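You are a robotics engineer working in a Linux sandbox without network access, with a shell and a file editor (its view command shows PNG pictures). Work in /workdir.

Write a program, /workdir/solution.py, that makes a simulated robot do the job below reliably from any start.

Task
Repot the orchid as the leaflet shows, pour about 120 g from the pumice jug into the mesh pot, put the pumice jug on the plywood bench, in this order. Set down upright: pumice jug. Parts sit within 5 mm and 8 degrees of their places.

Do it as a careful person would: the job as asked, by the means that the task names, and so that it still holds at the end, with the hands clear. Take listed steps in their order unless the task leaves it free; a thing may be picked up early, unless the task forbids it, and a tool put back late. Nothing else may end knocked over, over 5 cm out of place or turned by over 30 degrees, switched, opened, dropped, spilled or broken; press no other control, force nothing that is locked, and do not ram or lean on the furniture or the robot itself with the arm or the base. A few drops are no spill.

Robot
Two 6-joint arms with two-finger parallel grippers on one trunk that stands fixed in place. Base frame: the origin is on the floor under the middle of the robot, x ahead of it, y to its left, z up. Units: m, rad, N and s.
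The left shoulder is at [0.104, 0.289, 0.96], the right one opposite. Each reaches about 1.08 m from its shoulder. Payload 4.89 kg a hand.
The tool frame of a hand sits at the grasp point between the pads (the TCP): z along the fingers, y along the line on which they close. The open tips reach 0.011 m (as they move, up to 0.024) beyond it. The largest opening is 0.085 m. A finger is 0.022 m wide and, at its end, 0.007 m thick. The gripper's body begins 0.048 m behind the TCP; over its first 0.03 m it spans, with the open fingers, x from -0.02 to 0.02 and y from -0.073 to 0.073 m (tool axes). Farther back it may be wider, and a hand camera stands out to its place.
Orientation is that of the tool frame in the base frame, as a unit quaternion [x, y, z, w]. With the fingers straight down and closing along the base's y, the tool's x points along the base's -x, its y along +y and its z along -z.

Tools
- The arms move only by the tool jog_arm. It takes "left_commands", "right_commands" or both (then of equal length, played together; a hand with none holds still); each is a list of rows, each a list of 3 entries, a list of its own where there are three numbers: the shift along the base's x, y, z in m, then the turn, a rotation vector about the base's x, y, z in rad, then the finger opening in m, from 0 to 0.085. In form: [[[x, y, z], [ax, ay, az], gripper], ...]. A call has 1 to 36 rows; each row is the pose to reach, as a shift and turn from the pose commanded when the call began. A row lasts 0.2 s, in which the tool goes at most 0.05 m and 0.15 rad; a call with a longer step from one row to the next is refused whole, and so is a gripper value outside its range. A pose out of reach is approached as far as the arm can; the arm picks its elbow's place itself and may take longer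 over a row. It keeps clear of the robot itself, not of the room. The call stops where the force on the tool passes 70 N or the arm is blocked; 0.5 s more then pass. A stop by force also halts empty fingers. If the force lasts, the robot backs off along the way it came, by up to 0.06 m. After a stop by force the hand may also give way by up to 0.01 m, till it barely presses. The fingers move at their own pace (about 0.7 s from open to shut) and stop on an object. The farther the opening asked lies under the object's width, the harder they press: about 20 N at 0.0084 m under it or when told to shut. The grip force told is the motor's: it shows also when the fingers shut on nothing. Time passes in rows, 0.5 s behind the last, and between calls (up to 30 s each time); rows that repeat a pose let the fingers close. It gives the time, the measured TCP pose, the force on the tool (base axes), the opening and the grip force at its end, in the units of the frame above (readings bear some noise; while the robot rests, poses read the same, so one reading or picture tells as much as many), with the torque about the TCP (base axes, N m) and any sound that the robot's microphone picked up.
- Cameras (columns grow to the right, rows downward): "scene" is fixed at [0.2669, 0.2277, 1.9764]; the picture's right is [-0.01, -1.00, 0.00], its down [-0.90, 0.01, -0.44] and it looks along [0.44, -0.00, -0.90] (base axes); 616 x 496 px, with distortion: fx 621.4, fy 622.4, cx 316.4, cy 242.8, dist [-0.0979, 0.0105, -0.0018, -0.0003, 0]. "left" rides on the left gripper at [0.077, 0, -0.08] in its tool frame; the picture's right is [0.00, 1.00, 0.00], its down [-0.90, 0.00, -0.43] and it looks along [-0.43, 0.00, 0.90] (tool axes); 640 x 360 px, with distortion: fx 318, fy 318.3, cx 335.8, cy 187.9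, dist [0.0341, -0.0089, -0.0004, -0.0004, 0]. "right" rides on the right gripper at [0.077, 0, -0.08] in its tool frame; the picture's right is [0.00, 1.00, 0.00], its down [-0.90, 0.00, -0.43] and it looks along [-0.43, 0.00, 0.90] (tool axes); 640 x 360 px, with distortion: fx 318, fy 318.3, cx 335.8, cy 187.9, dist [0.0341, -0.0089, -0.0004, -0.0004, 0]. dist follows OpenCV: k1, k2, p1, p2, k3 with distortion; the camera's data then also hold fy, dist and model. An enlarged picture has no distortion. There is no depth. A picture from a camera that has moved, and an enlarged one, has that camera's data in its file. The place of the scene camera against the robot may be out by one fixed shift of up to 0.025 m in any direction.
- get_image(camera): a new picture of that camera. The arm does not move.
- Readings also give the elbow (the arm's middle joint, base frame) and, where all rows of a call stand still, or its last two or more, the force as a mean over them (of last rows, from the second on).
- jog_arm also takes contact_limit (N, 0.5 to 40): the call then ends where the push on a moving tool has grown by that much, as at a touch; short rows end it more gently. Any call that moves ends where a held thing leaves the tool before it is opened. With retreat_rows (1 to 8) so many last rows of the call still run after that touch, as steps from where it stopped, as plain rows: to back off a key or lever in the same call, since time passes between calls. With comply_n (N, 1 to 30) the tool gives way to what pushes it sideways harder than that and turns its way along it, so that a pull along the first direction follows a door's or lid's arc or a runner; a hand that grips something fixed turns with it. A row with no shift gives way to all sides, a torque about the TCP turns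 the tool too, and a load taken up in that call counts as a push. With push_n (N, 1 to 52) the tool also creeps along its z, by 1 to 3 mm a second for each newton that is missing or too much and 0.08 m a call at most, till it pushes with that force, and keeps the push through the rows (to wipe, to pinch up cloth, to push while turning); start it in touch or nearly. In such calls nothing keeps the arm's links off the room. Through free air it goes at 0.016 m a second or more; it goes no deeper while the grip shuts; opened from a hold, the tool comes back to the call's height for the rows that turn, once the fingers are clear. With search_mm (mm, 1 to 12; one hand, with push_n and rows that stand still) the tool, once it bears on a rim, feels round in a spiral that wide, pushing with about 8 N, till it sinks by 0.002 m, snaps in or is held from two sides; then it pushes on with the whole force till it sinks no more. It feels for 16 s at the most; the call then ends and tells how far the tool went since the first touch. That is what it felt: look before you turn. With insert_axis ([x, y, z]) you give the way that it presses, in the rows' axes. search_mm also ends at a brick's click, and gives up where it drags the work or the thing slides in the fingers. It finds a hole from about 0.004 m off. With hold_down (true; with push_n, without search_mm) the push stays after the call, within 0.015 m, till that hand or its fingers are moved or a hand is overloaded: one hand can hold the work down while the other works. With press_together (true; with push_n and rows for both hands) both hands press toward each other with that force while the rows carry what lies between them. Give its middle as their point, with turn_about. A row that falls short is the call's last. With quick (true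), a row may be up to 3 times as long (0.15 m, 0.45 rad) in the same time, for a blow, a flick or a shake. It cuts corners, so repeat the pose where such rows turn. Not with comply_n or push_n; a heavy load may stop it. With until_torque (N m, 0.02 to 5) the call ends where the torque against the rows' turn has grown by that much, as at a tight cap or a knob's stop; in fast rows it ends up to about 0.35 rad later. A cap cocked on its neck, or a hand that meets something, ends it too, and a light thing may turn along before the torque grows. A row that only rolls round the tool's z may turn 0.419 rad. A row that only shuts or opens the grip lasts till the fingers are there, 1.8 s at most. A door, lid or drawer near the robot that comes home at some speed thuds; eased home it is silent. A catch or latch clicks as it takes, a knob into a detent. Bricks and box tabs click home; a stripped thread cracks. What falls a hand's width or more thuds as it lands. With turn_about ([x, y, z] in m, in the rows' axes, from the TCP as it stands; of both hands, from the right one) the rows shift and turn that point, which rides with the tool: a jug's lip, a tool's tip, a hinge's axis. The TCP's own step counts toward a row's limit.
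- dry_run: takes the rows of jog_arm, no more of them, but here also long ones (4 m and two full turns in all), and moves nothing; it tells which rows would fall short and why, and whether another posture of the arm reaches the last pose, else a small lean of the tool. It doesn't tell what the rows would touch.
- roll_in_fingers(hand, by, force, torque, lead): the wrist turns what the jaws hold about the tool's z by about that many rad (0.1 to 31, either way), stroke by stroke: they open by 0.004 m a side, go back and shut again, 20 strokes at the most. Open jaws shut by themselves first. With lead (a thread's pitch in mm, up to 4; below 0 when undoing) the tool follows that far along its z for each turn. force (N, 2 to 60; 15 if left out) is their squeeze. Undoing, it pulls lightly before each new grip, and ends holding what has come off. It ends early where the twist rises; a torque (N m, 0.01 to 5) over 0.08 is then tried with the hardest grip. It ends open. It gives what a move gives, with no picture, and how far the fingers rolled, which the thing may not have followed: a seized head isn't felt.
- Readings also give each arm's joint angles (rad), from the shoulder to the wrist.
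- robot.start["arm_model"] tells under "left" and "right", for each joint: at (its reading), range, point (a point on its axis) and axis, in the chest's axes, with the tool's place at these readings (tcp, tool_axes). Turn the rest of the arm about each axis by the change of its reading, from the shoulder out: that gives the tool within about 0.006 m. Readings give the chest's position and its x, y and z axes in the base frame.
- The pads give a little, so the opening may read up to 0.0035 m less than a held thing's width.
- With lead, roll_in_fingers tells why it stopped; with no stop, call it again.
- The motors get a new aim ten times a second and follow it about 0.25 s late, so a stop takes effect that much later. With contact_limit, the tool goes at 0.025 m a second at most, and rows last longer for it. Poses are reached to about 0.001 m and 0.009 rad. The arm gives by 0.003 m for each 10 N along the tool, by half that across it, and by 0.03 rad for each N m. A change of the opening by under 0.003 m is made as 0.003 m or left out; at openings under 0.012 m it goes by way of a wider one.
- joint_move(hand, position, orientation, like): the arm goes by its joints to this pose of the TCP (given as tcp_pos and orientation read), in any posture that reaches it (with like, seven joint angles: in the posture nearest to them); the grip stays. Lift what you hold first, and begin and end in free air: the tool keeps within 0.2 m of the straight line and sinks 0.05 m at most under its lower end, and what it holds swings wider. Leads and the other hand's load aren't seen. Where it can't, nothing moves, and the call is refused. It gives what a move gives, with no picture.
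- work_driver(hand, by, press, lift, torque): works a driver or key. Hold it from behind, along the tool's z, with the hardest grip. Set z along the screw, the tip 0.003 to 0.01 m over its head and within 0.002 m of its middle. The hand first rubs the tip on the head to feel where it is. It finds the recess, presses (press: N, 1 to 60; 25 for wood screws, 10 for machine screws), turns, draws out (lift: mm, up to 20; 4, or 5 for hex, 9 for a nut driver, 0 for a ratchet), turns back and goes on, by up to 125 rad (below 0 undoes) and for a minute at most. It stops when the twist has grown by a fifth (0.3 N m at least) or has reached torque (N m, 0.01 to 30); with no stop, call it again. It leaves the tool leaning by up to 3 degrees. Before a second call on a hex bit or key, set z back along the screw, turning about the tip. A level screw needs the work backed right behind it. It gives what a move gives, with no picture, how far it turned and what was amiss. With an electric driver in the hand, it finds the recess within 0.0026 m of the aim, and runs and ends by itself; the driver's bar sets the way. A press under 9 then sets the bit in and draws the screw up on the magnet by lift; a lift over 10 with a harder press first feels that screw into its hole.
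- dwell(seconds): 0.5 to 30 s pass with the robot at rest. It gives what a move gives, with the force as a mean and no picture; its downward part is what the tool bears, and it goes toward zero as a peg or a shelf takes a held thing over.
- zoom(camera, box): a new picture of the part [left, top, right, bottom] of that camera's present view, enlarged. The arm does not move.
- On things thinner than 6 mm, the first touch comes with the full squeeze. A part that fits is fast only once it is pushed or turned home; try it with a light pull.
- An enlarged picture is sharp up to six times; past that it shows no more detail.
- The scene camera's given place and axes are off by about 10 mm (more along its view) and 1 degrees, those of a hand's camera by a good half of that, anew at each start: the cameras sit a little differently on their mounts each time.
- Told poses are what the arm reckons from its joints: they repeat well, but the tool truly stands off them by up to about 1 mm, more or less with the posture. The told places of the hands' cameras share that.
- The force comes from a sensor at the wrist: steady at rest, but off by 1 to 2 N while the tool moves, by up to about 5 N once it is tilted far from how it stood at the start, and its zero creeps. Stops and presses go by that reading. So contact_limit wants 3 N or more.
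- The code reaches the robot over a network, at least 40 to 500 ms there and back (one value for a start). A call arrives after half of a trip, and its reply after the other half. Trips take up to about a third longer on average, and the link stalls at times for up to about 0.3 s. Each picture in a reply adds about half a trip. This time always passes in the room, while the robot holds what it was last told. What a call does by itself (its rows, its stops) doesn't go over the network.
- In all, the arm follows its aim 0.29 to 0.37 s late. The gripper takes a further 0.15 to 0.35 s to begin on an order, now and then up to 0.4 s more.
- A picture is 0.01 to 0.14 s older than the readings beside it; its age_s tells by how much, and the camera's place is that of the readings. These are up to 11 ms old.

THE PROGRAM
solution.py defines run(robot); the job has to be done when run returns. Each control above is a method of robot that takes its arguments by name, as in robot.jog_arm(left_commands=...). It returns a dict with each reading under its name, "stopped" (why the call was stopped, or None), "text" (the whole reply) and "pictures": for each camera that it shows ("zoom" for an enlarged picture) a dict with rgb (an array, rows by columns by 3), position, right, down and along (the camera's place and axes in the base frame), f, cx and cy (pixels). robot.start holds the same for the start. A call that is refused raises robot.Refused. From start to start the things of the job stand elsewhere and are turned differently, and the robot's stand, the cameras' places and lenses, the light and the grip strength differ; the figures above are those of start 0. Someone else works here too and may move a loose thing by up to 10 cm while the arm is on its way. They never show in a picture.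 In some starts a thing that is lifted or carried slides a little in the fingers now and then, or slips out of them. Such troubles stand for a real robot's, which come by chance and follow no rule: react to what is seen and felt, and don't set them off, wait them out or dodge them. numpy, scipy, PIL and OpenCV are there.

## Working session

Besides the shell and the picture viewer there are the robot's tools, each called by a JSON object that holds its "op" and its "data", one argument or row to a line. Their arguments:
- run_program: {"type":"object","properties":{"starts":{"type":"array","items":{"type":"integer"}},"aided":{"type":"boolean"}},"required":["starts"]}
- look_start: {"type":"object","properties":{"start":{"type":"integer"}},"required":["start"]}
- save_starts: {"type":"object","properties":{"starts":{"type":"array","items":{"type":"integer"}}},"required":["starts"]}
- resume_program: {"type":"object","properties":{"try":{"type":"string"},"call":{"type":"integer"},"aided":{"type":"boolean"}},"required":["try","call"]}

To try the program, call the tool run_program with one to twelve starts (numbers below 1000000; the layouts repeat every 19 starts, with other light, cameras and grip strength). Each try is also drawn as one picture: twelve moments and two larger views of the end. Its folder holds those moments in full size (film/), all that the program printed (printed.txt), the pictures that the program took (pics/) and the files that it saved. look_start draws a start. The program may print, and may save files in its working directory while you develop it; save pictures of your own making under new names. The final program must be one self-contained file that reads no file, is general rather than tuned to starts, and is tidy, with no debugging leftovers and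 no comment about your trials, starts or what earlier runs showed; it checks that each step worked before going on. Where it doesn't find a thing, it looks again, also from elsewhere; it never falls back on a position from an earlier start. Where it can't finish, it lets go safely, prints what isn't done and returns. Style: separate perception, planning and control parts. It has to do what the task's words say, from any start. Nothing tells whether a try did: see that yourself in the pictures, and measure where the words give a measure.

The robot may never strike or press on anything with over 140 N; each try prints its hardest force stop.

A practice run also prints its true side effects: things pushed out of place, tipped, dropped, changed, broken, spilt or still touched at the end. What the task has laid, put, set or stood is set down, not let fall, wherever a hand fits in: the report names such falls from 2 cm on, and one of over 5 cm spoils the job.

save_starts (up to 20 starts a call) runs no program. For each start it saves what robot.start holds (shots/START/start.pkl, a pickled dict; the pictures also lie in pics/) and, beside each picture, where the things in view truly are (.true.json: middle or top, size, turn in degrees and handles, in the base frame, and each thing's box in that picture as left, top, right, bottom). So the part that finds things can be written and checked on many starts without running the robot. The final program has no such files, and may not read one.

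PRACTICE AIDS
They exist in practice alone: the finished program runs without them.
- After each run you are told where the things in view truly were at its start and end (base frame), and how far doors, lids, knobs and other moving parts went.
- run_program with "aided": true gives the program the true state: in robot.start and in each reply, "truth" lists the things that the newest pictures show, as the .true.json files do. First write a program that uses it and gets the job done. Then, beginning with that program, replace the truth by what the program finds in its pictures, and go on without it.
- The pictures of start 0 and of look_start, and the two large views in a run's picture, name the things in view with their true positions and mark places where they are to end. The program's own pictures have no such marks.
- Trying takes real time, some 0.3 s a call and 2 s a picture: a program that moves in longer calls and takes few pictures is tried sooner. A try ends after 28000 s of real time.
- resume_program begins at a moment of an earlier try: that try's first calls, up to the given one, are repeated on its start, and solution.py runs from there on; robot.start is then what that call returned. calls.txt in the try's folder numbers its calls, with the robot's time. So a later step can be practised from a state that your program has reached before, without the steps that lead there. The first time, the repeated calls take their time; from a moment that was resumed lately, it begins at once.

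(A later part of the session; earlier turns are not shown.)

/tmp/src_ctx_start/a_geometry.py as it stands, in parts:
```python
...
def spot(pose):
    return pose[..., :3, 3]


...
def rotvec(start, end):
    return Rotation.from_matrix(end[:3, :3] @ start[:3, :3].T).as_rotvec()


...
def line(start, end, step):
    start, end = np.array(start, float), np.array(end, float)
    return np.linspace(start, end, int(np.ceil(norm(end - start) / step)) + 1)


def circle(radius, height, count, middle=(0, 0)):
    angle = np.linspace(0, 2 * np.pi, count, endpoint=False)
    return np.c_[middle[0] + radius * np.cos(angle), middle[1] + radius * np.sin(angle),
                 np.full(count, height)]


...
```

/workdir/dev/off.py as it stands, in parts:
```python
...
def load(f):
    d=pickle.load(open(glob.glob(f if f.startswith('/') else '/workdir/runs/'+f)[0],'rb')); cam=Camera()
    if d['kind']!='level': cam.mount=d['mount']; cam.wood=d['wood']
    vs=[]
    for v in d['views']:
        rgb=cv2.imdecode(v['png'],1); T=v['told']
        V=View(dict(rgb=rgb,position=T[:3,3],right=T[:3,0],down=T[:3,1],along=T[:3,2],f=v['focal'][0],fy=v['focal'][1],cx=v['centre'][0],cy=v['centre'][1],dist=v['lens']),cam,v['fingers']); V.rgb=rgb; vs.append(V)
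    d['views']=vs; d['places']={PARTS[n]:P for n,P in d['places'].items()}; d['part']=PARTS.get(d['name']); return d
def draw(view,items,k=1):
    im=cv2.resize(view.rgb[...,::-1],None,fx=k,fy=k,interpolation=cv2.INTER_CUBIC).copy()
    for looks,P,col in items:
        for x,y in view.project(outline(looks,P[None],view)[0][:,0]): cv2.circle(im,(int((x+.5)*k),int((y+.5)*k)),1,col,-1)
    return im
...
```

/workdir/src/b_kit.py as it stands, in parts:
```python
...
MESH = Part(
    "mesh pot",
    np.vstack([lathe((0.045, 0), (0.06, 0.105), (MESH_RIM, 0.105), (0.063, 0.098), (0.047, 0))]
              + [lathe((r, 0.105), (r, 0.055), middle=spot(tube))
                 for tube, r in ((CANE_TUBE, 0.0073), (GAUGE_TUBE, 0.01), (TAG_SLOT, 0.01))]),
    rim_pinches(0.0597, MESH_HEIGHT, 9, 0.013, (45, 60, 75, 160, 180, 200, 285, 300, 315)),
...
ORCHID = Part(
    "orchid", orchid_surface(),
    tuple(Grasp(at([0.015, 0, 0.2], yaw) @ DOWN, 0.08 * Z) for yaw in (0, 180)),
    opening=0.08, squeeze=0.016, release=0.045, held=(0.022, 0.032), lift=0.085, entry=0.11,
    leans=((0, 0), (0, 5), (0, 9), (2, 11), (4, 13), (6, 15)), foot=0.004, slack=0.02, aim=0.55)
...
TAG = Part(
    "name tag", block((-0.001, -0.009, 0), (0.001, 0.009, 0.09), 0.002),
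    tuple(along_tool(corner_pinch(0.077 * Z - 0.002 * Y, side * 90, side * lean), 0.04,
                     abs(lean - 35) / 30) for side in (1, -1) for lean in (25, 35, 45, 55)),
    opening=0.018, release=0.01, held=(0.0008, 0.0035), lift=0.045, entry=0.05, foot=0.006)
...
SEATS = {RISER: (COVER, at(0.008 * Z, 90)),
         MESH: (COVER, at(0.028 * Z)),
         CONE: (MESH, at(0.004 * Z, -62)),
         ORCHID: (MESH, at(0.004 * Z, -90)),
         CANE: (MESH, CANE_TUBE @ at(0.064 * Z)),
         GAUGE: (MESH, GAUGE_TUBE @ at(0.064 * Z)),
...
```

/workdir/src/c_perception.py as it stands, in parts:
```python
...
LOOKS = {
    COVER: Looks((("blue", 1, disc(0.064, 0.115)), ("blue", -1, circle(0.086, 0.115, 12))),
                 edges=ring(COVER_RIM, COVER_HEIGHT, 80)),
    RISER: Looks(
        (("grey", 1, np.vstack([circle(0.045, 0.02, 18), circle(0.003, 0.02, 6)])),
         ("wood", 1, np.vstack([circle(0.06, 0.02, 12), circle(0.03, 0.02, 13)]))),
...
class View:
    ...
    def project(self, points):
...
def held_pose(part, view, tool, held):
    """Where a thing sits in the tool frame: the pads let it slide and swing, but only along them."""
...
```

```bash
cd /workdir/dev && cat > t_cur.py <<'EOF'
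from off import *
ims=[]
for r in sys.argv[1:]:
    d=load(r+'/d001_survey*'); e=load(r+'/d003_calib*')['edges']
    for v in (d['views'][0],d['views'][3]):
        im=v.rgb[...,::-1].copy(); im=np.uint8(255*(im/255.)**0.55)
        for dy,col in ((0.0,(0,0,255)),(0.1,(0,255,255)),(0.2,(0,255,0)),(0.3,(255,255,0)),(0.4,(255,0,0))):
            for x,y in v.project(line((-0.2,e[1]+dy,0),(1.6,e[1]+dy,0),0.03)):
                if np.isfinite(x) and abs(x)<1e4 and abs(y)<1e4: cv2.circle(im,(int(x),int(y)),1,col,-1)
        ims.append(im)
cv2.imwrite('/workdir/dev/o.png',np.vstack([np.hstack(ims[i:i+2]) for i in range(0,len(ims),2)]))
EOF
python t_cur.py 060_start230 060_start232 060_start234; grep -rn "OVERHANG" /workdir/src
```

```text
/workdir/src/f_job.py:124:        places = places[(places[:, 0] > self.edges[0]) & (places[:, 1] < self.edges[1] + OVERHANG)]
/workdir/src/d_planning.py:10:OVERHANG = 0.06
/workdir/src/d_planning.py:95:            beside = self.bench[1] + OVERHANG - points[..., 1]
```

View /workdir/dev/o.png

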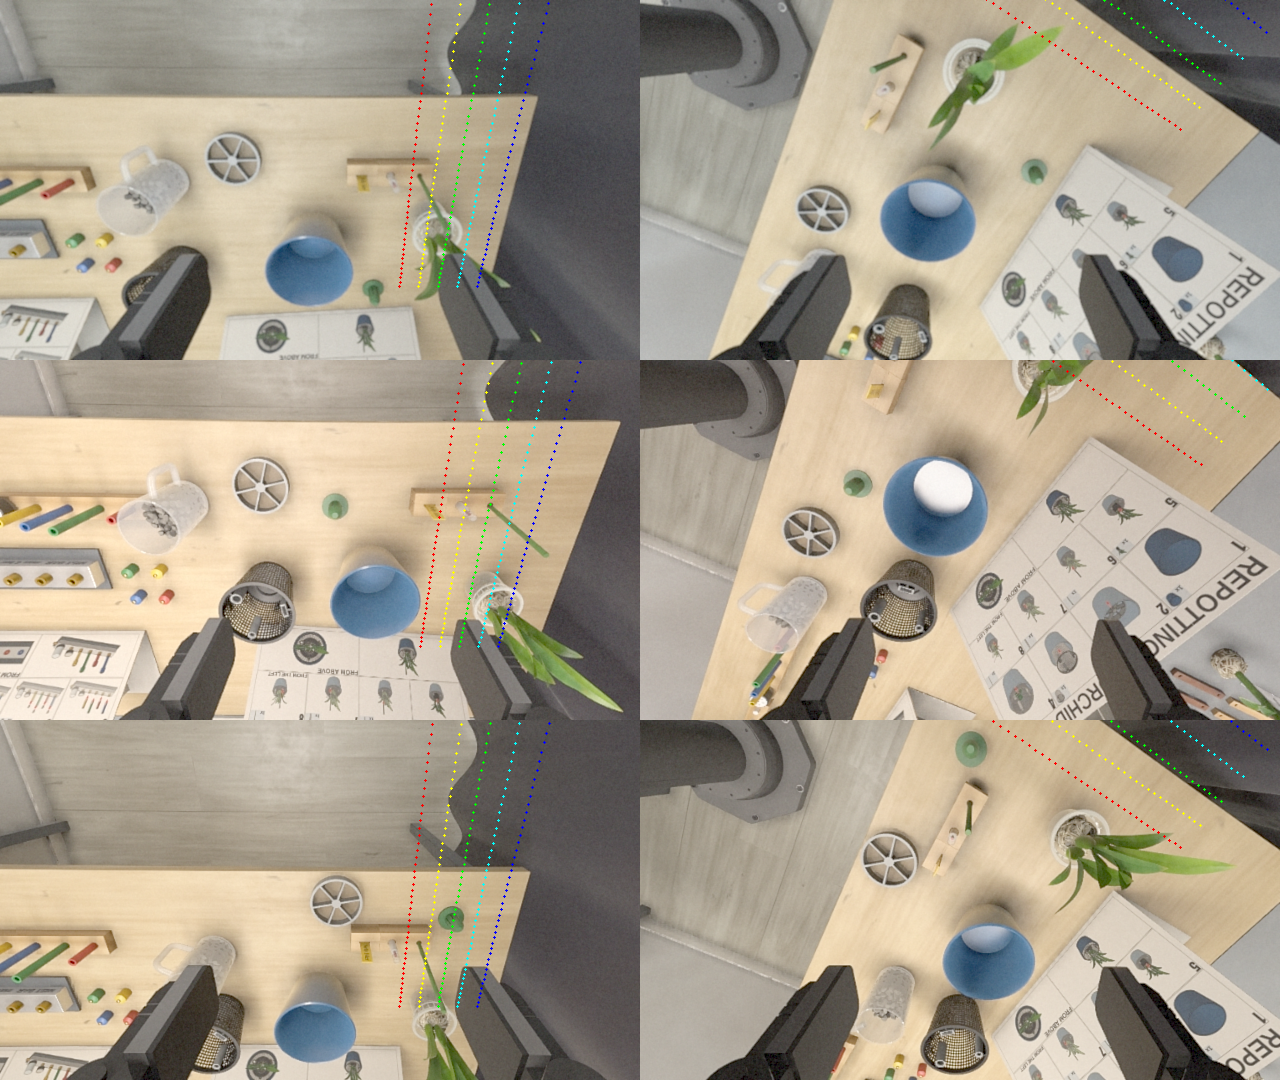

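```bash
cd /workdir && awk '$0 ~ /./' runs/060_start207/calls.txt | sed -n 95,135p | cut -c1-220; grep -n -B3 -A6 "SEAT.*False" runs/060_start233/log.txt; ls runs/060_start233/*tag*; ls runs/060_start207/*orchid*; for f in runs/0[45]*/log.txt runs/060*/log.txt; do awk -v f=$f '/ search / && $1>130 && !/fallen/ {print f, $0}' $f; done | cut -c6-100 | tail -40
```

```text
95 308.8 s zoom
96 313.6 s jog_arm
97 315.7 s jog_arm
98 319.2 s jog_arm
99 322.9 s jog_arm
100 323.0 s zoom
101 327.9 s jog_arm
102 329.0 s jog_arm
103 330.5 s jog_arm
104 331.6 s jog_arm
105 333.3 s jog_arm
106 334.3 s jog_arm
107 336.1 s jog_arm
108 337.1 s jog_arm
109 338.8 s jog_arm
110 339.9 s jog_arm
111 341.6 s jog_arm
112 342.7 s jog_arm
113 344.5 s jog_arm
114 345.6 s jog_arm
115 347.5 s jog_arm
116 348.5 s jog_arm
117 350.2 s jog_arm
118 351.3 s jog_arm
119 352.9 s jog_arm
120 354.0 s jog_arm
121 355.7 s jog_arm
122 356.7 s jog_arm
123 358.1 s jog_arm
124 360.8 s jog_arm
125 363.0 s jog_arm
126 367.1 s jog_arm
127 375.0 s jog_arm
128 376.3 s jog_arm
129 377.8 s jog_arm
130 377.8 s zoom
131 384.8 s jog_arm
132 384.9 s zoom
133 391.3 s jog_arm
134 391.4 s zoom
135 397.6 s jog_arm
40-  496 look name tag [634.6 252.3 744.6] yaw 178.9 tilt 1.2 su 1.00
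41-  514   took name tag w 0.0021 F 24.8 tool [635.9 231.8 879.3] yaw -91.9 tilt 144.9
42-  526   lowered name tag feels 2 [ 0.2 -0.2 -1.4] tilt 0
43:  543 look name tag [762.0 200.9 840.5] yaw 140.0 tilt 1.0 su 0.81 0.66 SEAT [-5.4 -2.6 -0.8] 21.3 1.22 False
44-  543 MISHAP there is no way to move the name tag | w 0.0851 [685.1 255.4 1006.4] yaw 145.0 tilt 155.5 None
45-  555 look name tag [758.4 204.1 841.3] yaw 119.0 tilt 1.5 su 0.85 0.64 SEAT [-1.  -1.4 -0.3] 0.2 0.36 True
46-  566 look pumice jug [716.4 -147.5 738.6] yaw 6.3 tilt 0.0 su 0.81
47-  584   took pumice jug w 0.0051 F 28.8 tool [741.3 -115.1 886.3] yaw 141.3 tilt 179.1
48-  598   lowered pumice jug feels 2 [0.2 0.2 0.1] tilt 0
49-  612 look pumice jug [604.8 -157.7 738.4] yaw 151.3 tilt 0.0 su 0.84
runs/060_start233/d027_look_nametag.pkl
runs/060_start233/d028_near_nametag.pkl
runs/060_start233/d029_look_nametag.pkl
runs/060_start233/d030_look_nametag.pkl
runs/060_start207/d017_look_orchid.pkl
runs/060_start207/d018_near_orchid.pkl
runs/060_start207/d019_carried_orchid.pkl
runs/060_start207/d020_look_orchid.pkl
runs/060_start207/d021_look_orchid.pkl
runs/060_start207/d023_look_orchid.pkl
runs/060_start207/d024_near_orchid.pkl
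runs/060_start207/d025_carried_orchid.pkl
runs/060_start207/d026_look_orchid.pkl
runs/060_start207/d029_look_orchid.pkl
056_start1/log.txt   584 search orchid [850.9 375.2 744.4] yaw -15.3 tilt 0.2 su 0.23
056_start12/log.txt   396 search orchid [1200.3 -5.5 743.9] yaw 0.0 tilt 0.0 su 0.00
056_start12/log.txt   527 search orchid [1194.0 68.0 743.9] yaw -26.0 tilt 0.0 su 0.00
056_start12/log.txt   685 search orchid [1200.0 80.0 743.9] yaw -12.0 tilt 0.0 su 0.00
056_start14/log.txt   390 search orchid [835.4 448.2 744.0] yaw 73.2 tilt 0.6 su 0.22
056_start3/log.txt   444 search orchid [807.1 406.3 743.6] yaw 39.6 tilt 1.1 su 0.26
056_start5/log.txt   386 search orchid [708.0 375.7 744.0] yaw 78.8 tilt 0.8 su 0.19
056_start8/log.txt   189 search riser [470.0 -51.9 740.2] yaw 24.7 tilt 0.0 su 0.49
056_start8/log.txt   449 search orchid [826.1 465.8 744.0] yaw 43.0 tilt 0.2 su 0.22
057_start0/log.txt   370 search air cone [698.5 139.0 739.9] yaw 2.0 tilt 0.0 su 0.27
057_start0/log.txt   653 search orchid [1200.0 98.0 744.1] yaw -34.0 tilt 0.0 su 0.00
057_start0/log.txt   792 search orchid [1206.3 12.0 744.4] yaw -162.3 tilt 3.9 su 0.05
057_start0/log.txt   944 search orchid [1195.7 95.8 744.0] yaw -43.6 tilt 1.3 su 0.15
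057_start0/log.txt  1078 search orchid [1200.0 14.0 744.1] yaw 74.0 tilt 0.0 su 0.00
057_start0/log.txt  1365 search gauge [787.7 454.5 746.0] yaw 14.0 tilt 2.0 su 0.39
057_start0/log.txt  1653 search name tag [788.5 463.2 746.1] yaw 138.6 tilt 1.4 su 0.67
057_start4/log.txt   396 search orchid [1203.7 14.5 743.8] yaw 3.7 tilt 0.6 su 0.20
057_start4/log.txt   818 search gauge [452.5 358.3 745.7] yaw -0.0 tilt 3.0 su 0.32
057_start4/log.txt  1062 search name tag [601.5 481.3 746.0] yaw 150.9 tilt 1.5 su 0.23
057_start6/log.txt   270 search mesh pot [918.0 -142.0 740.8] yaw 16.7 tilt 0.0 su 0.53
057_start6/log.txt   560 search orchid [825.6 248.0 743.8] yaw -135.6 tilt 1.0 su 0.23
057_start6/log.txt  1059 search gauge [613.1 208.0 746.6] yaw 8.0 tilt 1.5 su 0.14
057_start6/log.txt  1341 search name tag [715.5 309.4 746.3] yaw 179.5 tilt 0.7 su 0.48
057_start7/log.txt   446 search orchid [1196.6 120.8 743.4] yaw -71.2 tilt 0.2 su 0.15
057_start7/log.txt  1001 search gauge [407.4 275.2 744.8] yaw 8.0 tilt 0.9 su 0.36
057_start7/log.txt  1116 search gauge [404.6 303.2 745.7] yaw 14.0 tilt 1.7 su 0.44
058_start216/log.txt   242 search riser [487.0 -103.1 739.9] yaw 5.5 tilt 0.0 su 0.16
058_start216/log.txt   296 search riser [472.9 -187.0 739.6] yaw 31.3 tilt 0.0 su 0.10
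058_start216/log.txt   357 search riser [489.9 -97.5 739.6] yaw 53.2 tilt 0.0 su 0.14
058_start216/log.txt   411 search riser [464.8 -83.0 739.9] yaw 28.7 tilt 0.0 su 0.13
058_start216/log.txt   484 search riser [487.8 -103.6 739.3] yaw 6.3 tilt 0.0 su 0.16
058_start216/log.txt   543 search riser [465.3 -84.3 739.6] yaw 30.4 tilt 0.0 su 0.12
058_start216/log.txt   618 search riser [484.1 -103.9 739.8] yaw 5.3 tilt 0.0 su 0.14
058_start216/log.txt   683 search riser [465.7 -85.8 739.8] yaw 16.5 tilt 0.0 su 0.16
059_start207/log.txt   307 search air cone [647.0 -116.9 739.5] yaw 14.0 tilt 0.0 su 0.88
059_start224/log.txt   227 search riser [623.5 179.2 738.6] yaw 26.1 tilt 0.0 su 0.46
060_start207/log.txt   436 search orchid [739.5 140.5 743.6] yaw -88.7 tilt 2.4 su 0.25
060_start230/log.txt   355 search orchid [735.9 434.6 741.7] yaw -103.3 tilt 2.5 su 0.37
060_start232/log.txt   217 search riser [654.1 61.6 739.7] yaw 43.9 tilt 0.0 su 0.52
060_start234/log.txt   222 search riser [672.1 120.6 739.8] yaw 41.5 tilt 0.0 su 0.54
```

```bash
cd /workdir && sed -n 1,462p src/c_perception.py
```

```text
# ======================================================================================
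# Perception
# ======================================================================================

@dataclass(frozen=True)
class Looks:
    marks: tuple                  # rows of a colour, whether it shows there (1 or -1), and points
    sides: tuple = ()             # further marks, which move when the thing is turned
    edges: np.ndarray = None      # sharp edges, as dashes
    shaft: tuple = ()             # a round body: radius and height at its lower and upper end
    wobble: float = 0.0           # how far it may lean where it stands
    hidden: float = -1.0          # height up to which it stands in a hole
    enough: float = 0.55          # support with which it counts as seen
    lettered: tuple = ()          # heights between which a rod bears print, which tells its top


def slot_edges(across, along):
    corners = np.array([(across, along, 0), (-across, along, 0), (-across, -along, 0), (across, -along, 0)])
    return chain(*apply(TAG_SLOT @ at(MESH_HEIGHT * Z), corners[[0, 1, 2, 3, 0]]))


def disc(radius, height):
    return np.vstack([circle(radius, height, 10), circle(radius / 2, height, 5)])


def leaf_margins():
    """Both margins of the orchid's outer leaves, each given by its tip and three bends a side in mm."""
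    leaves = np.array([
        ((-94, 23, 254), (-56, 23, 228), (-36, 19, 194), (-24, 11, 147), (-69, 7, 241), (-45, 0, 206), (-22, 0, 135)),
        ((-73, -5, 187), (-50, 5, 174), (-38, 5, 160), (-32, 5, 140), (-59, -10, 179), (-44, -11, 163), (-29, -10, 129)),
        ((81, 7, 235), (59, 12, 209), (45, 14, 188), (29, 11, 146), (53, 3, 226), (33, -1, 197), (21, 0, 147)),
        ((73, -6, 186), (58, 2, 177), (44, 6, 162), (32, 7, 133), (51, -10, 177), (43, -7, 163), (34, -4, 134))])
    curve = np.vander(np.linspace(0.1, 3, 14), 4) @ inv(np.vander(range(4)))
    return curve @ leaves[:, [[0, 1, 2, 3], [0, 4, 5, 6]]] / 1000


LOOKS = {
    COVER: Looks((("blue", 1, disc(0.064, 0.115)), ("blue", -1, circle(0.086, 0.115, 12))),
                 edges=ring(COVER_RIM, COVER_HEIGHT, 80)),
    RISER: Looks(
        (("grey", 1, np.vstack([circle(0.045, 0.02, 18), circle(0.003, 0.02, 6)])),
         ("wood", 1, np.vstack([circle(0.06, 0.02, 12), circle(0.03, 0.02, 13)]))),
        edges=np.vstack([ring(0.047, 0.02, 36), ring(0.043, 0.02, 36), ring(0.047, 0, 24)] + [
            apply(turn(Z, spoke), chain((0.012, y, 0.02), (0.04, y, 0.02), step=0.007))
            for spoke in range(0, 360, 60) for y in (0.0015, -0.0015)])),
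    MESH: Looks(
        (("dark", 1, disc(0.052, 0.105)), ("dark", -1, circle(0.078, 0.105, 14)),
         ("blue", -1, disc(0.05, 0.105))),
        edges=np.vstack([ring(MESH_RIM, 0.105, 44), ring(0.0604, 0.105, 28),
                         slot_edges(0.0045, 0.0135), slot_edges(0.0025, 0.011)]
                        + [ring(radius, 0.105, 12, spot(CANE_TUBE)) for radius in (0.0073, 0.0048)]
                        + [ring(radius, 0.105, 12, spot(GAUGE_TUBE)) for radius in (0.0098, 0.0075)])),
    CONE: Looks((("green", 1, np.vstack([disc(0.02, 0.004), line(0.01 * Z, 0.046 * Z, 0.007)])),
                 ("green", -1, circle(0.031, 0, 14))),
                edges=np.vstack([ring(0.024, 0.0035, 40), ring(0.005, 0.048, 16)])),
    ORCHID: Looks((("green", 1, line(0.085 * Z, 0.2 * Z, 0.01)),),
                  (("green", 1, leaf_margins().mean(1)[:, 2::2].reshape(-1, 3)),),
                  np.vstack([dashes(margin) for leaf in leaf_margins() for margin in leaf]), wobble=2),
    CANE: Looks((("green", 1, line(0.04 * Z, 0.197 * Z, 0.008)),
                 ("green", -1, np.vstack([circle(0.018, z, 6) for z in (0.06, 0.12, 0.18)]))),
                edges=np.vstack([ring(0.0035, z, 10) for z in (0, 0.2)]), shaft=((0.0035, 0), (0.0035, 0.2)),
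                wobble=2, hidden=0.035, enough=0.72),
    GAUGE: Looks(tuple((colour, -1, line(0.035 * Z, 0.075 * Z, 0.004)) for colour in ("wood", "yellow")),
                 edges=np.vstack([ring(0.006, z, 10) for z in (0, 0.066, 0.075, 0.084)]),
                 shaft=((0.006, 0), (0.006, 0.085)), wobble=1.5, hidden=0.03, enough=0.65),
    TAG: Looks((("yellow", 1, line(0.04 * Z, 0.087 * Z, 0.004)),),
               (("yellow", 1, np.vstack([line((0, y, 0.04), (0, y, 0.087), 0.008) for y in (-0.007, 0.007)])),),
               chain((0, -0.009, 0), (0, -0.009, 0.09), (0, 0.009, 0.09), (0, 0.009, 0), (0, -0.009, 0),
                     step=0.003), wobble=1.5, hidden=0.032, enough=0.68),
    JUG: Looks(
        (("grey", 1, np.vstack([disc(0.03, 0.03), disc(0.03, 0.06)])),
         ("grey", -1, np.vstack([circle(0.06, 0, 14), circle(0.055, 0.125, 14)]))),
        (("grey", 1, line((0.05, 0, 0.103), (0.072, 0, 0.098), 0.004)),
         ("grey", -1, np.array([(0.07, -0.02, 0.1), (0.07, 0.02, 0.1), (0.088, -0.012, 0.1), (0.088, 0.012, 0.1)]))),
        np.vstack([ring(JUG_RIM, JUG_HEIGHT, 40), ring(0.04, JUG_HEIGHT, 40), ring(0.039, 0, 24)] + [
            chain((0.047, y, 0.103), (0.066, y, 0.102), (0.073, y, 0.097), step=0.004)
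            for y in (-0.0055, 0.0055)]), ((0.039, 0.002), (0.0425, 0.12))),
}


def rod_marks(colour, radius, low, high):
    """The colour along a rod, and none of it round the rod or beyond its ends."""
    beside = [circle(radius + 0.012, z, 4) for z in np.linspace(low, high, 4)]
    return ((colour, 1, line(low * Z, high * Z, (high - low) / 14)),
            (colour, -1, np.vstack(beside + [np.outer((low - 0.012, high + 0.012) * 2, Z)])))


# Things that have fallen over: the tilt at which they come to rest, and their looks then.
FALLEN = {
    MESH: (82, Looks(
        (("dark", 1, np.vstack([circle(0.03, z, 5) for z in (0.01, 0.04, 0.07, 0.095)])),
         ("dark", -1, np.vstack([circle(0.1, 0.09, 8), circle(0.085, 0.02, 8), disc(0.02, -0.045)]))),
        edges=np.vstack([LOOKS[MESH].edges, ring(0.047, 0, 24)]), shaft=((0.047, 0), (0.0625, 0.098)), enough=0.4)),
    CONE: (110, Looks(
        (("green", 1, np.vstack([disc(0.018, 0.002), line(0.01 * Z, 0.044 * Z, 0.005)])),
         ("green", -1, np.vstack([circle(0.036, 0, 8), circle(0.028, 0.045, 8), disc(0.004, 0.062)]))),
        edges=np.vstack([ring(0.024, 0, 24), ring(0.024, 0.004, 24), ring(0.005, 0.048, 10)]),
        shaft=((0.0115, 0.015), (0.0115, 0.035)), enough=0.5)),
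    ORCHID: (90, Looks(
        (("rough", 1, np.vstack([circle(0.022, z, 6) for z in (0.014, 0.04, 0.066)])),
         ("rough", -1, np.vstack([circle(0.045, 0.02, 6), circle(0.045, 0.055, 6), circle(0.012, -0.016, 5)])),
         ("green", 1, np.vstack([line((x, 0, 0.088), (x, 0, 0.15), 0.013) for x in (-0.02, 0, 0.02)])),
         ("green", -1, np.vstack([circle(0.012, 0.055, 6), circle(0.044, 0.098, 6)]))),
        edges=np.vstack([LOOKS[ORCHID].edges] + [apply(turn(Z, side), chain(
            (0.024, 0, 0.08), (0.029, 0, 0.09), (0.03, 0, 0.1), (0.028, 0, 0.113), (0.023, 0, 0.123), step=0.002))
            for side in (0, 180)]), shaft=((0.028, 0.015), (0.028, 0.07)), enough=0.3)),
    CANE: (90, replace(LOOKS[CANE], marks=rod_marks("green", 0.0035, 0.004, 0.196), hidden=-1, enough=0.6)),
    GAUGE: (90, replace(LOOKS[GAUGE], marks=rod_marks("grey", 0.006, 0.004, 0.085), hidden=-1,
                        enough=0.55, lettered=(0.064, 0.084))),
    TAG: (90, replace(LOOKS[TAG], marks=rod_marks("yellow", 0.009, 0.004, 0.086), hidden=-1,
                      lettered=(0.06, 0.08))),
}
JUG_TOP = Looks((), edges=np.vstack([ring(radius, JUG_HEIGHT, 60) for radius in (JUG_RIM, 0.04)]))
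JUG_SIDE = Looks((), shaft=LOOKS[JUG].shaft, edges=np.vstack([
    ring(JUG_RIM, JUG_HEIGHT, 30), ring(0.039, 0, 20),
    chain((0.045, 0, 0.032), (0.062, 0, 0.0385), (0.0675, 0, 0.045), (0.0685, 0, 0.075)),
    chain((0.045, 0, 0.02), (0.068, 0, 0.029), (0.0775, 0, 0.038), (0.0795, 0, 0.05), (0.0795, 0, 0.075))]))


def finger_corners(tool, opening):
    """The corners of four convex pieces that cover the fingers."""
    pad = ((-0.001, 0.001), (0.008, 0.001), (0.015, -0.02), (0.015, -0.04), (-0.001, -0.04))
    link = ((-0.001, -0.036), (0.022, -0.034), (0.036, -0.05), (0.036, -0.06), (-0.01, -0.06))
    return [apply(tool, np.array([(x, side * (opening / 2 + y), finger_tip(opening) + z)
                                  for x in (-width, width) for y, z in piece]))
            for side in (1, -1) for piece, width in ((pad, 0.012), (link, 0.018))]


def plays(spread=0.0, rise=0.0, tilt=0.0, yaw=0.0):
    """How far a pose may be off: its shift and turn along and about the three axes."""
    return np.array([spread, spread, rise, *np.radians([tilt, tilt, yaw])])


class Camera:
    """What is learnt about a camera: the error of its mount, and the colour that wood has in it."""

    def __init__(self):
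        self.mount, self.wood = np.eye(4), np.log([190.0, 162.0, 125.0])


class View:
    """A picture, with the corners of the fingers that may show in it."""

    def __init__(self, picture, camera, fingers=()):
        self.camera, self.fingers, self.maps = camera, fingers, {}
        self.light = np.log(np.float32(picture["rgb"]) + 8)
        self.size = np.array(self.light.shape[1::-1])
        self.told = rigid(picture["position"], Rotation.from_matrix(
            np.column_stack([picture[axis] for axis in ("right", "down", "along")])).as_rotvec())
        self.focal = np.array([picture["f"], picture.get("fy", picture["f"])])
        self.centre = np.array([picture["cx"], picture["cy"]])
        self.lens = picture.get("dist", np.zeros(5))

    @property
    def pose(self):
        return self.told @ self.camera.mount

    def project(self, points):
        inverse = inv(self.pose)
        local = inverse[:3, :3] @ points.reshape(-1, 3).T + inverse[:3, 3:]
        x, y = np.clip(local[:2] / np.maximum(local[2], 1e-3), -1.5, 1.5)
        k1, k2, p1, p2, _ = self.lens
        r2 = x * x + y * y
        gain = 1 + r2 * (k1 + r2 * k2) + 2 * (p1 * y + p2 * x)
        pixels = np.array([x * gain + p2 * r2, y * gain + p1 * r2]) * self.focal[:, None] + self.centre[:, None]
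        return pixels.T.reshape(*points.shape[:-1], 2)

    def scale(self, points):
        """Pixels to the metre at the points."""
        return self.focal[0] / np.maximum(apply(inv(self.pose), points)[..., 2], 0.02)

    def box(self, points):
        """The part of the picture that takes in the points."""
        pixels = self.project(points)
        half = self.size * np.clip(((np.ptp(pixels, axis=0) + 36) / self.size).max(), 1 / 5, 1) / 2
        middle = np.clip((pixels.min(0) + pixels.max(0)) / 2, half, self.size - half)
        return np.r_[middle - half, middle + half].astype(int).tolist()

    @cached_property
    def clear(self):
        """One where the picture shows something other than the fingers."""
        mask = np.pad(np.ones(self.size[::-1] - 6, np.float32), 3)
        for corners in self.fingers:
            cv2.fillConvexPoly(mask, cv2.convexHull(np.int32(self.project(corners))), 0)
        return mask

    @cached_property
    def tones(self):
        """The picture with the colour given back that its bright parts have lost."""
        smooth = cv2.GaussianBlur(self.light, (0, 0), 0.7)
        grey = smooth.mean(-1, keepdims=True)
        return np.float32(grey + (smooth - grey) / np.interp(np.exp(grey), (150, 210, 245), (1, 0.8, 0.48)))

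    @cached_property
    def glaring(self):
        """Where the picture has the cream colour of wood that is too bright for the camera."""
        red, green, blue = cv2.split(np.exp(cv2.GaussianBlur(self.light, (0, 0), 0.7)))
        return (red > 255) & (green - blue > 34) & (blue > 165)

    @cached_property
    def roughness(self):
        """How much the brightness varies over a few pixels."""
        light = cv2.GaussianBlur(self.light.mean(-1), (0, 0), 0.7)
        return cv2.GaussianBlur(abs(light - cv2.GaussianBlur(light, (0, 0), 2.5)), (0, 0), 2)

    def colour(self, name, blur):
        """From 1 where the picture has that colour to -1 where it has not."""
        if (name, blur) not in self.maps:
            red, green, blue = cv2.split((self.tones - np.float32(self.camera.wood)) * ~self.glaring[..., None])
            warm, verdant, bright = red - blue, green - red, (red + green + blue) / 3
            margins = {"wood": (warm + 0.16, 0.4 - warm, 0.13 - verdant, verdant + 0.15, bright + 1.2),
                       "grey": (-0.15 - warm, warm + 0.45, 0.2 - verdant, (bright + 0.9) / 4),
                       "dark": ((-0.5 - bright) / 4,),
                       "blue": (-0.6 - warm, blue - green - 0.3),
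                       "green": (verdant - 0.19, green - blue + 0.08),
                       "rough": (2 * (self.roughness - 0.045),),
                       "yellow": (green - blue - 0.45, 0.12 - verdant, verdant + 0.2)}[name]
            shown = np.clip(np.min(margins, 0) / 0.04, -1, 1) * self.clear
            self.maps[name, blur] = cv2.GaussianBlur(shown, (0, 0), blur)
        return self.maps[name, blur]

    def grain(self, blur):
        """The direction across edges as a complex number of twice its angle, near 1 for clear ones."""
        if blur not in self.maps:
            smooth = cv2.GaussianBlur(self.light, (0, 0), max(0.7, blur / 2))
            slope = cv2.Sobel(smooth, cv2.CV_32F, 1, 0) + 1j * cv2.Sobel(smooth, cv2.CV_32F, 0, 1)
            grain = (slope ** 2).sum(-1)
            grain *= self.clear / (np.sqrt(abs(grain)) + 1e-6) / (np.sqrt(abs(grain)) + 0.4 / blur ** 0.5)
            self.maps[blur] = cv2.GaussianBlur(grain.real, (0, 0), blur) + 1j * cv2.GaussianBlur(grain.imag, (0, 0), blur)
        return self.maps[blur]

    def trace(self, strokes, reach):
        """Where the picture's edges pass the strokes: pixels, their normals, and which were found."""
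        start, end = np.moveaxis(self.project(strokes), 1, 0)
        along = (end - start) / np.maximum(norm(end - start, axis=1, keepdims=True), 1e-9)
        across = along[:, ::-1] * [1, -1]
        reach = max(1.5, reach * np.median(self.scale(strokes[:, 0])))
        ways = np.arange(-reach - 1, reach + 1.1, 0.5)
        pixels = (start + ways[:, None, None] * across) + np.arange(-2, 3)[:, None, None, None] * along
        smooth = cv2.GaussianBlur(self.light, (0, 0), 0.7)
        profile = np.mean([cv2.remap(smooth, np.float32(band), None, cv2.INTER_CUBIC) for band in pixels], 0)
        step = norm(profile[2:] - profile[:-2], axis=-1)
        peak, each = step[1:-1].argmax(0) + 1, np.arange(len(strokes))
        before, top, after = step[peak - 1, each], step[peak, each], step[peak + 1, each]
        way = ways[peak + 1] + 0.25 * (before - after) / np.minimum(before - 2 * top + after, -1e-6)
        found = (top > np.maximum(np.maximum(before, after), 0.03)) & (pick(self.clear, start) > 0.5)
        return start + way[:, None] * across, across, found


def pick(image, pixels):
    """The image's values at the pixels, and zero outside it."""
    return map_coordinates(image, [pixels[..., 1], pixels[..., 0]], order=1)


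def outline(looks, poses, view):
    """The edges that a thing at each of the poses shows to a view, as strokes in the base frame."""
    shapes = [(poses, looks.edges)]
    if looks.shaft:
        low, high = (radius * X + height * Z for radius, height in looks.shaft)
        x, y, _ = spot(inv(poses) @ view.pose).T
        for side in (1, -1):
            flank = np.arctan2(y, x) + side * np.arccos(np.minimum(1, low[0] / np.hypot(x, y)))
            shapes.append((poses @ rigids(np.outer(flank, np.r_[0, 0, 0, Z])), chain(low, high, step=norm(high - low) / 20)))
    points = [apply(frames, strokes[strokes[:, 0, 2] > looks.hidden].reshape(-1, 3)) for frames, strokes in shapes]
    return np.hstack(points).reshape(len(poses), -1, 2, 3)


def blur_for(view, pose, width):
    """A width at the thing in pixels, in steps of half an octave so that the maps can be kept."""
    return float(2 ** (np.round(2 * np.log2(max(0.7, width * view.scale(spot(pose))))) / 2))


def colour_score(looks, views, poses, width):
    """How well the colours agree with a thing at each pose, from -1 to 1; the worst mark counts most."""
    scores = []
    for name, sign, points in looks.marks + looks.sides:
        agreed, shown = 0, 0.5
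        for view in views:
            pixels = view.project(apply(poses, points))
            agreed += sign * pick(view.colour(name, blur_for(view, poses[len(poses) // 2], width)), pixels).mean(-1)
            shown += pick(view.clear, pixels).mean(-1)
        scores.append(agreed / shown)
    return (np.min(scores, 0) + np.mean(scores, 0)) / 2 if scores else np.zeros(len(poses))


def edge_score(looks, views, poses, width):
    """How well the pictures' edges agree with a thing at each pose, from -1 to 1."""
    scores = []
    for view in views:
        start, end = np.moveaxis(view.project(outline(looks, poses, view)), 2, 0)
        along = (end - start) @ [1, 1j] + 1e-9
        grain = pick(view.grain(blur_for(view, poses[0], width)), start)
        scores.append(-(grain * (along.conj() / abs(along)) ** 2).real.mean(-1))
    return np.mean(scores, 0)


def match(looks, views, poses, width):
    return colour_score(looks, views, poses, width) / 4 + edge_score(looks, views, poses, width)


def misses(view, strokes, traced):
    """How far the strokes lie from the edges that were traced for them, in units of the noise."""
    pixels, across, found = traced
    noise = np.maximum(0.4, 0.0004 * view.scale(strokes[:, 0]))
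    return (np.sum((view.project(strokes[:, 0]) - pixels) * across, 1) / noise)[found]


def fit(looks, views, guess, play, pivot=np.eye(4)):
    """A thing's pose near the guess, and the share of its features that the views bear out.

    The play counts in the frame of the pivot, which is given in the frame of the thing."""
    random = np.random.default_rng(0)
    posed = lambda changes: guess @ pivot @ rigids(changes * play) @ inv(pivot)
    best = np.zeros((1, 6))
    for shrink, width in ((1, 0.002), (0.5, 0.002), (0.3, 0.0014), (0.15, 0.001), (0.08, 0.0007), (0.04, 0.0007)):
        tries = np.vstack([best, random.choice(best, 500) + shrink * random.normal(size=(500, 6))])
        scores = match(looks, views, posed(tries), width) - 0.002 * np.sum(tries ** 2, 1)
        best = tries[np.argsort(-scores)[:20]]
    change = best[0]
    strokes = lambda change: [outline(looks, posed(change[None]), view)[0] for view in views]
    errors = lambda change: np.concatenate(list(map(misses, views, strokes(change), traces)))

    def costs(change):
        error = errors(change)
        return np.r_[np.sign(error) * np.sqrt(np.log1p(error ** 2) * 30 / max(len(error), 1)), change]

    for reach in (0.0012, 0.0008):
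        traces = [view.trace(shape, reach) for view, shape in zip(views, strokes(change))]
        change = least_squares(costs, change, xtol=1e-3, ftol=1e-3).x
    shown = sum(pick(view.clear, view.project(shape[:, 0])).sum() for view, shape in zip(views, strokes(change)))
    return posed(change[None])[0], np.sum(abs(errors(change)) < 1.5) / max(shown, 20)


def in_batches(score, looks, views, poses, width=0.003):
    """Scores of many poses, worked out a few at a time to save memory."""
    batches = np.array_split(poses, 1 + len(poses) // 500)
    return np.concatenate([score(looks, views, batch, width) for batch in batches])


def turned(poses, angles):
    return (poses[..., None, :, :] @ np.array([turn(Z, angle) for angle in angles])).reshape(-1, 4, 4)


def around(middle, radius, step=0.006):
    """A level grid of places to search."""
    ways = np.arange(-radius, radius + 0.001, min(step, radius / 4))
    return np.array([middle + (x, y, 0) for x in ways for y in ways])


def find(looks, period, views, places):
    """The likeliest pose of a thing that stands upright near one of the places, and its support."""
    poses = rigids(np.c_[places, 0 * places])
    for score, count in ((colour_score, 1200), (match, 120)):
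        if len(poses) > count:
            poses = poses[np.argsort(-in_batches(score, replace(looks, sides=()), views, poses))[:count]]
    poses = turned(poses, range(0, period, 15))
    scores, found = in_batches(match, looks, views, poses), []
    for _ in range(4 if len(places) > 1000 else 2):
        pose = poses[scores.argmax()]
        scores[(norm(spot(poses) - spot(pose), axis=1) < 0.02) & (poses[:, :3, 0] @ pose[:3, 0] > 0)] = -1
        for spread in (0.005, 0.003):
            turns = turned(at([*spot(pose)[:2], places[0, 2]]), range(0, period, 2))
            pose, support = fit(looks, views, turns[match(looks, views, turns, 0.0014).argmax()],
                                plays(spread, 0.001, looks.wobble, 3))
        found.append((match(looks, views, pose[None], 0.001)[0], pose, support))
    for view in views:
        view.maps.clear()
    return max(found, key=lambda row: row[0])[1:]


def find_fallen(part, views, places):
    """The likeliest pose of a thing that lies or leans with its middle over one of the places, and its support."""
    (rest, looks), random = FALLEN[part], np.random.default_rng(0)
    middle = part.height / 2 * Z
    corners = part.surface[ConvexHull(part.surface).vertices]

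    def posed(rows):
        """Poses from rows of x and y, the height of the lowest point, and three Euler angles."""
        poses = rigids(np.c_[rows[:, :3], Rotation.from_euler("ZYZ", rows[:, 3:], degrees=True).as_rotvec()])
        poses = poses @ at(-middle)
        poses[:, 2, 3] = np.maximum(rows[:, 2], places[0, 2]) - (poses[:, 2, :3] @ corners.T).min(1)
        return poses

    count = np.clip(8 * len(places), 4000, 80000)
    rows = np.c_[random.choice(places, count), random.uniform(0, 360, (count, 3))]
    rows[:, 4] = rest
    rows[::3, 4] = random.uniform(0, 130, len(rows[::3]))
    rows[::6, 2] += random.uniform(0, 0.04, len(rows[::6]))
    scores = np.concatenate([in_batches(colour_score, looks, views, posed(some), 0.005)
                             for some in np.array_split(rows, 20)])
    steps = np.array([0.008, 0.008, 0.004, 10, 6, 30])
    for score, keep, width, shrink in ((colour_score, 300, 0.004, 1), (match, 100, 0.003, 0.5),
                                       (match, 30, 0.002, 0.3), (match, 10, 0.001, 0.15)):
        rows = rows[np.argsort(-scores)[:keep]]
        for _ in range(5):
            tries = rows + shrink * steps * random.normal(size=(2000 // keep, keep, 6))
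            tries[0] = rows
            scores = in_batches(score, looks, views, posed(tries.reshape(-1, 6)), width).reshape(-1, keep)
            rows, scores = tries[scores.argmax(0), range(keep)], scores.max(0)
    pose = posed(rows)[scores.argmax()]
    if looks.lettered:
        letters = line(*np.outer(looks.lettered, Z), 0.002)
        pose = max(pose, end_for_end(part, pose), key=lambda pose: sum(
            pick(view.roughness, view.project(apply(pose, letters))).mean() for view in views))
    for view in views:
        view.maps.clear()
    return fit(looks, views, pose, plays(0.002, 0.002, 2, 5), at(middle))


def bare(looks, **changes):
    """The looks of a thing away from the bench, where only its edges can be relied on."""
    return replace(looks, marks=(), sides=(), **changes)


def held_pose(part, view, tool, held):
    """Where a thing sits in the tool frame: the pads let it slide and swing, but only along them."""
    up = held[:3, 2] * [1, 0, 1]
    pads = rigid(0.015 * Z, np.arctan2(up[0], up[2]) * Y)
    play = np.r_[0.0015, 0.0007, 0.004, np.radians([1, 2.5, 1])]
    pose, support = fit(bare(LOOKS[part], hidden=-1), [view], tool @ held, play, inv(held) @ pads)
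    return inv(tool) @ pose, support


def hanging_pose(view, tool, held):
    """Where the jug hangs in the tool frame, from a view of its side; its handle lies between the pads."""
    pose, support = fit(JUG_SIDE, [view], tool @ held, np.r_[0.005, 0.005, 0.005, np.radians([0, 7, 0])],
                        at(HANDLE_CORNER))
    seen, eye = inv(tool) @ pose, apply(inv(tool), spot(view.pose))
    sight = eye - apply(seen, JUG_HEIGHT / 2 * Z)
    return at(-sight * seen[1, 3] / sight[1]) @ seen, support


def calibrate(camera, sightings, places, doubt=0.02):
    """Corrects the camera's mount from views of things with a rim, and gives their better places.

    The doubt is how far the places given may be out."""
    parts = list(dict.fromkeys(part for part, _ in sightings))
    tops = {part: part.height * Z for part in parts}
    leeway = np.r_[np.full(6, 0.02), np.full(3 * len(parts), doubt)]
    for spread in (0.009, 0.004, 0.002):
        seen = []
        for part, view in sightings:
            pose, support = fit(LOOKS[part], [view], places[part], plays(spread, spread, yaw=3))
            if support > 0.45:
                seen.append((parts.index(part), view.told, apply(inv(view.pose) @ pose, tops[part])))

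        def errors(values):
            mount, middles = rigid(values[:3], values[3:6]), values[6:].reshape(-1, 3)
            pairs = [(apply(inv(told @ mount), middles[k]), local) for k, told, local in seen]
            return np.r_[np.ravel([(*(a[:2] / a[2] - b[:2] / b[2]) / 0.001, (a[2] / b[2] - 1) / 0.01)
                                   for a, b in pairs]), (values - start) / leeway]

        start = np.r_[np.zeros(6), np.ravel([apply(places[part], tops[part]) for part in parts])]
        values = least_squares(errors, start, loss="soft_l1", x_scale=0.001).x
        camera.mount = rigid(values[:3], values[3:6])
        places = {part: at(middle - tops[part], yaw_of(places[part]))
                  for part, middle in zip(parts, values[6:].reshape(-1, 3))}
    if len(seen) < 2:
        raise Failed("the cover pot's rim is not to be seen")
    return places
```

```bash
cd /workdir/dev && cat > t_v.py <<'EOF'
from off import *
ims=[]
d=load('060_start233/d029*'); M=d['places'][MESH]
for v in d['views']: ims.append(draw(v,[(LOOKS[TAG],d['places'][TAG],(0,0,255)),(LOOKS[TAG],M@SEATS[TAG][1],(255,0,0))]))
d=load('060_start207/d019*'); v=d['views'][0]
seen,su=held_pose(ORCHID,v,d['tool'],d['held']); print(su,spot(seen)*1000,spot(d['held'])*1000,np.degrees(rotvec(d['held'],seen)))
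ims.append(draw(v,[(LOOKS[ORCHID],d['tool']@d['held'],(0,0,255)),(LOOKS[ORCHID],d['tool']@seen,(255,0,0))]))
d=load('060_start207/d025*'); v=d['views'][0]
ims.append(draw(v,[(LOOKS[ORCHID],d['tool']@d['held'],(0,0,255))]))
cv2.imwrite('/workdir/dev/o.png',np.vstack([np.hstack(ims[i:i+2]) for i in range(0,len(ims),2)]))
EOF
python t_v.py; grep -h "held orchid" -A1 ../runs/05[89]*/log.txt ../runs/060*/log.txt | grep -v "^--" | paste - - | cut -c1-160
```

```text
0.6183617706809796 [ 21.7   3.6 196.5] [ 15.   0. 200.] [-0.9  1.6  1.3]
  408   held orchid [ 3.9  7.1 -6.1] ang 3.7 su 0.55	  416   lowered orchid feels 2 [-0.2  0.1  2.4] tilt 0
  381   held orchid [-2.4  1.7 -2.4] ang 0.7 su 0.59	  389   lowered orchid feels 2 [-0.2 -0.4  1.1] tilt 0
  326   held orchid [-1.7  0.7 -1.7] ang 0.7 su 0.64	  334   lowered orchid feels 2 [-0.4  0.3  1.6] tilt 0
  411   held orchid [ 2.7  3.1 -0.5] ang 1.2 su 0.63	  420   lowered orchid feels 2 [-0.3 -0.5  1. ] tilt 0
  328   held orchid [ 1.4  2.3 -2.9] ang 1.1 su 0.67	  335   lowered orchid feels 2 [ 0.  -0.9  2.5] tilt 0
  313   held orchid [-4.8 11.3 -7.2] ang 3.7 su 0.59	  321   lowered orchid feels 2 [-0.1 -0.3  1.5] tilt 0
  330   held orchid [-0.1  3.7 -4.8] ang 1.7 su 0.54	  338   lowered orchid feels 2 [ 0.3 -0.1  1.8] tilt 0
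  366   held orchid [ 0.8  3.2 -2.4] ang 1.0 su 0.73	  375   lowered orchid feels 2 [0.8 0.3 1. ] tilt 0
  319   held orchid [ 2.9  2.5 -2.2] ang 1.5 su 0.77	  327   lowered orchid feels 2 [-0.1  0.2  1.3] tilt 0
  458   held orchid [ 2.4  4.1 -3. ] ang 1.7 su 0.62	  466   lowered orchid feels 2 [ 0.3 -0.  -0.3] tilt 0
  323   held orchid [3.6 6.7 3.6] ang 2.3 su 0.62	  361   lowered orchid feels 12 [ -0.3   0.6 109.6] tilt 0
  473   held orchid [-1.4 -0.4  4.3] ang 0.4 su 0.59	  478   lowered orchid feels 2 [ 0.2  0.5 -1.4] tilt 0
  416   held orchid [-2.2  2.2 -1.9] ang 0.9 su 0.72	  424   lowered orchid feels 2 [-0.7 -0.3  1.1] tilt 0
  445   held orchid [-0.8  3.9 -3.2] ang 1.2 su 0.69	  453   lowered orchid feels 2 [ 0.5 -0.4  0.6] tilt 0
  327   held orchid [-2.7  6.1 -4.7] ang 2.1 su 0.52	  335   lowered orchid feels 2 [ 0.7 -0.4  2.5] tilt 0
  467   held orchid [-0.8 -0.5 -2.2] ang 0.4 su 0.65	  476   lowered orchid feels 2 [-0.6 -0.5  1.4] tilt 0
  517   held orchid [-0.8  0.5  0.1] ang 0.9 su 0.72	  522   lowered orchid feels 2 [0.6 0.3 0.2] tilt 0
```

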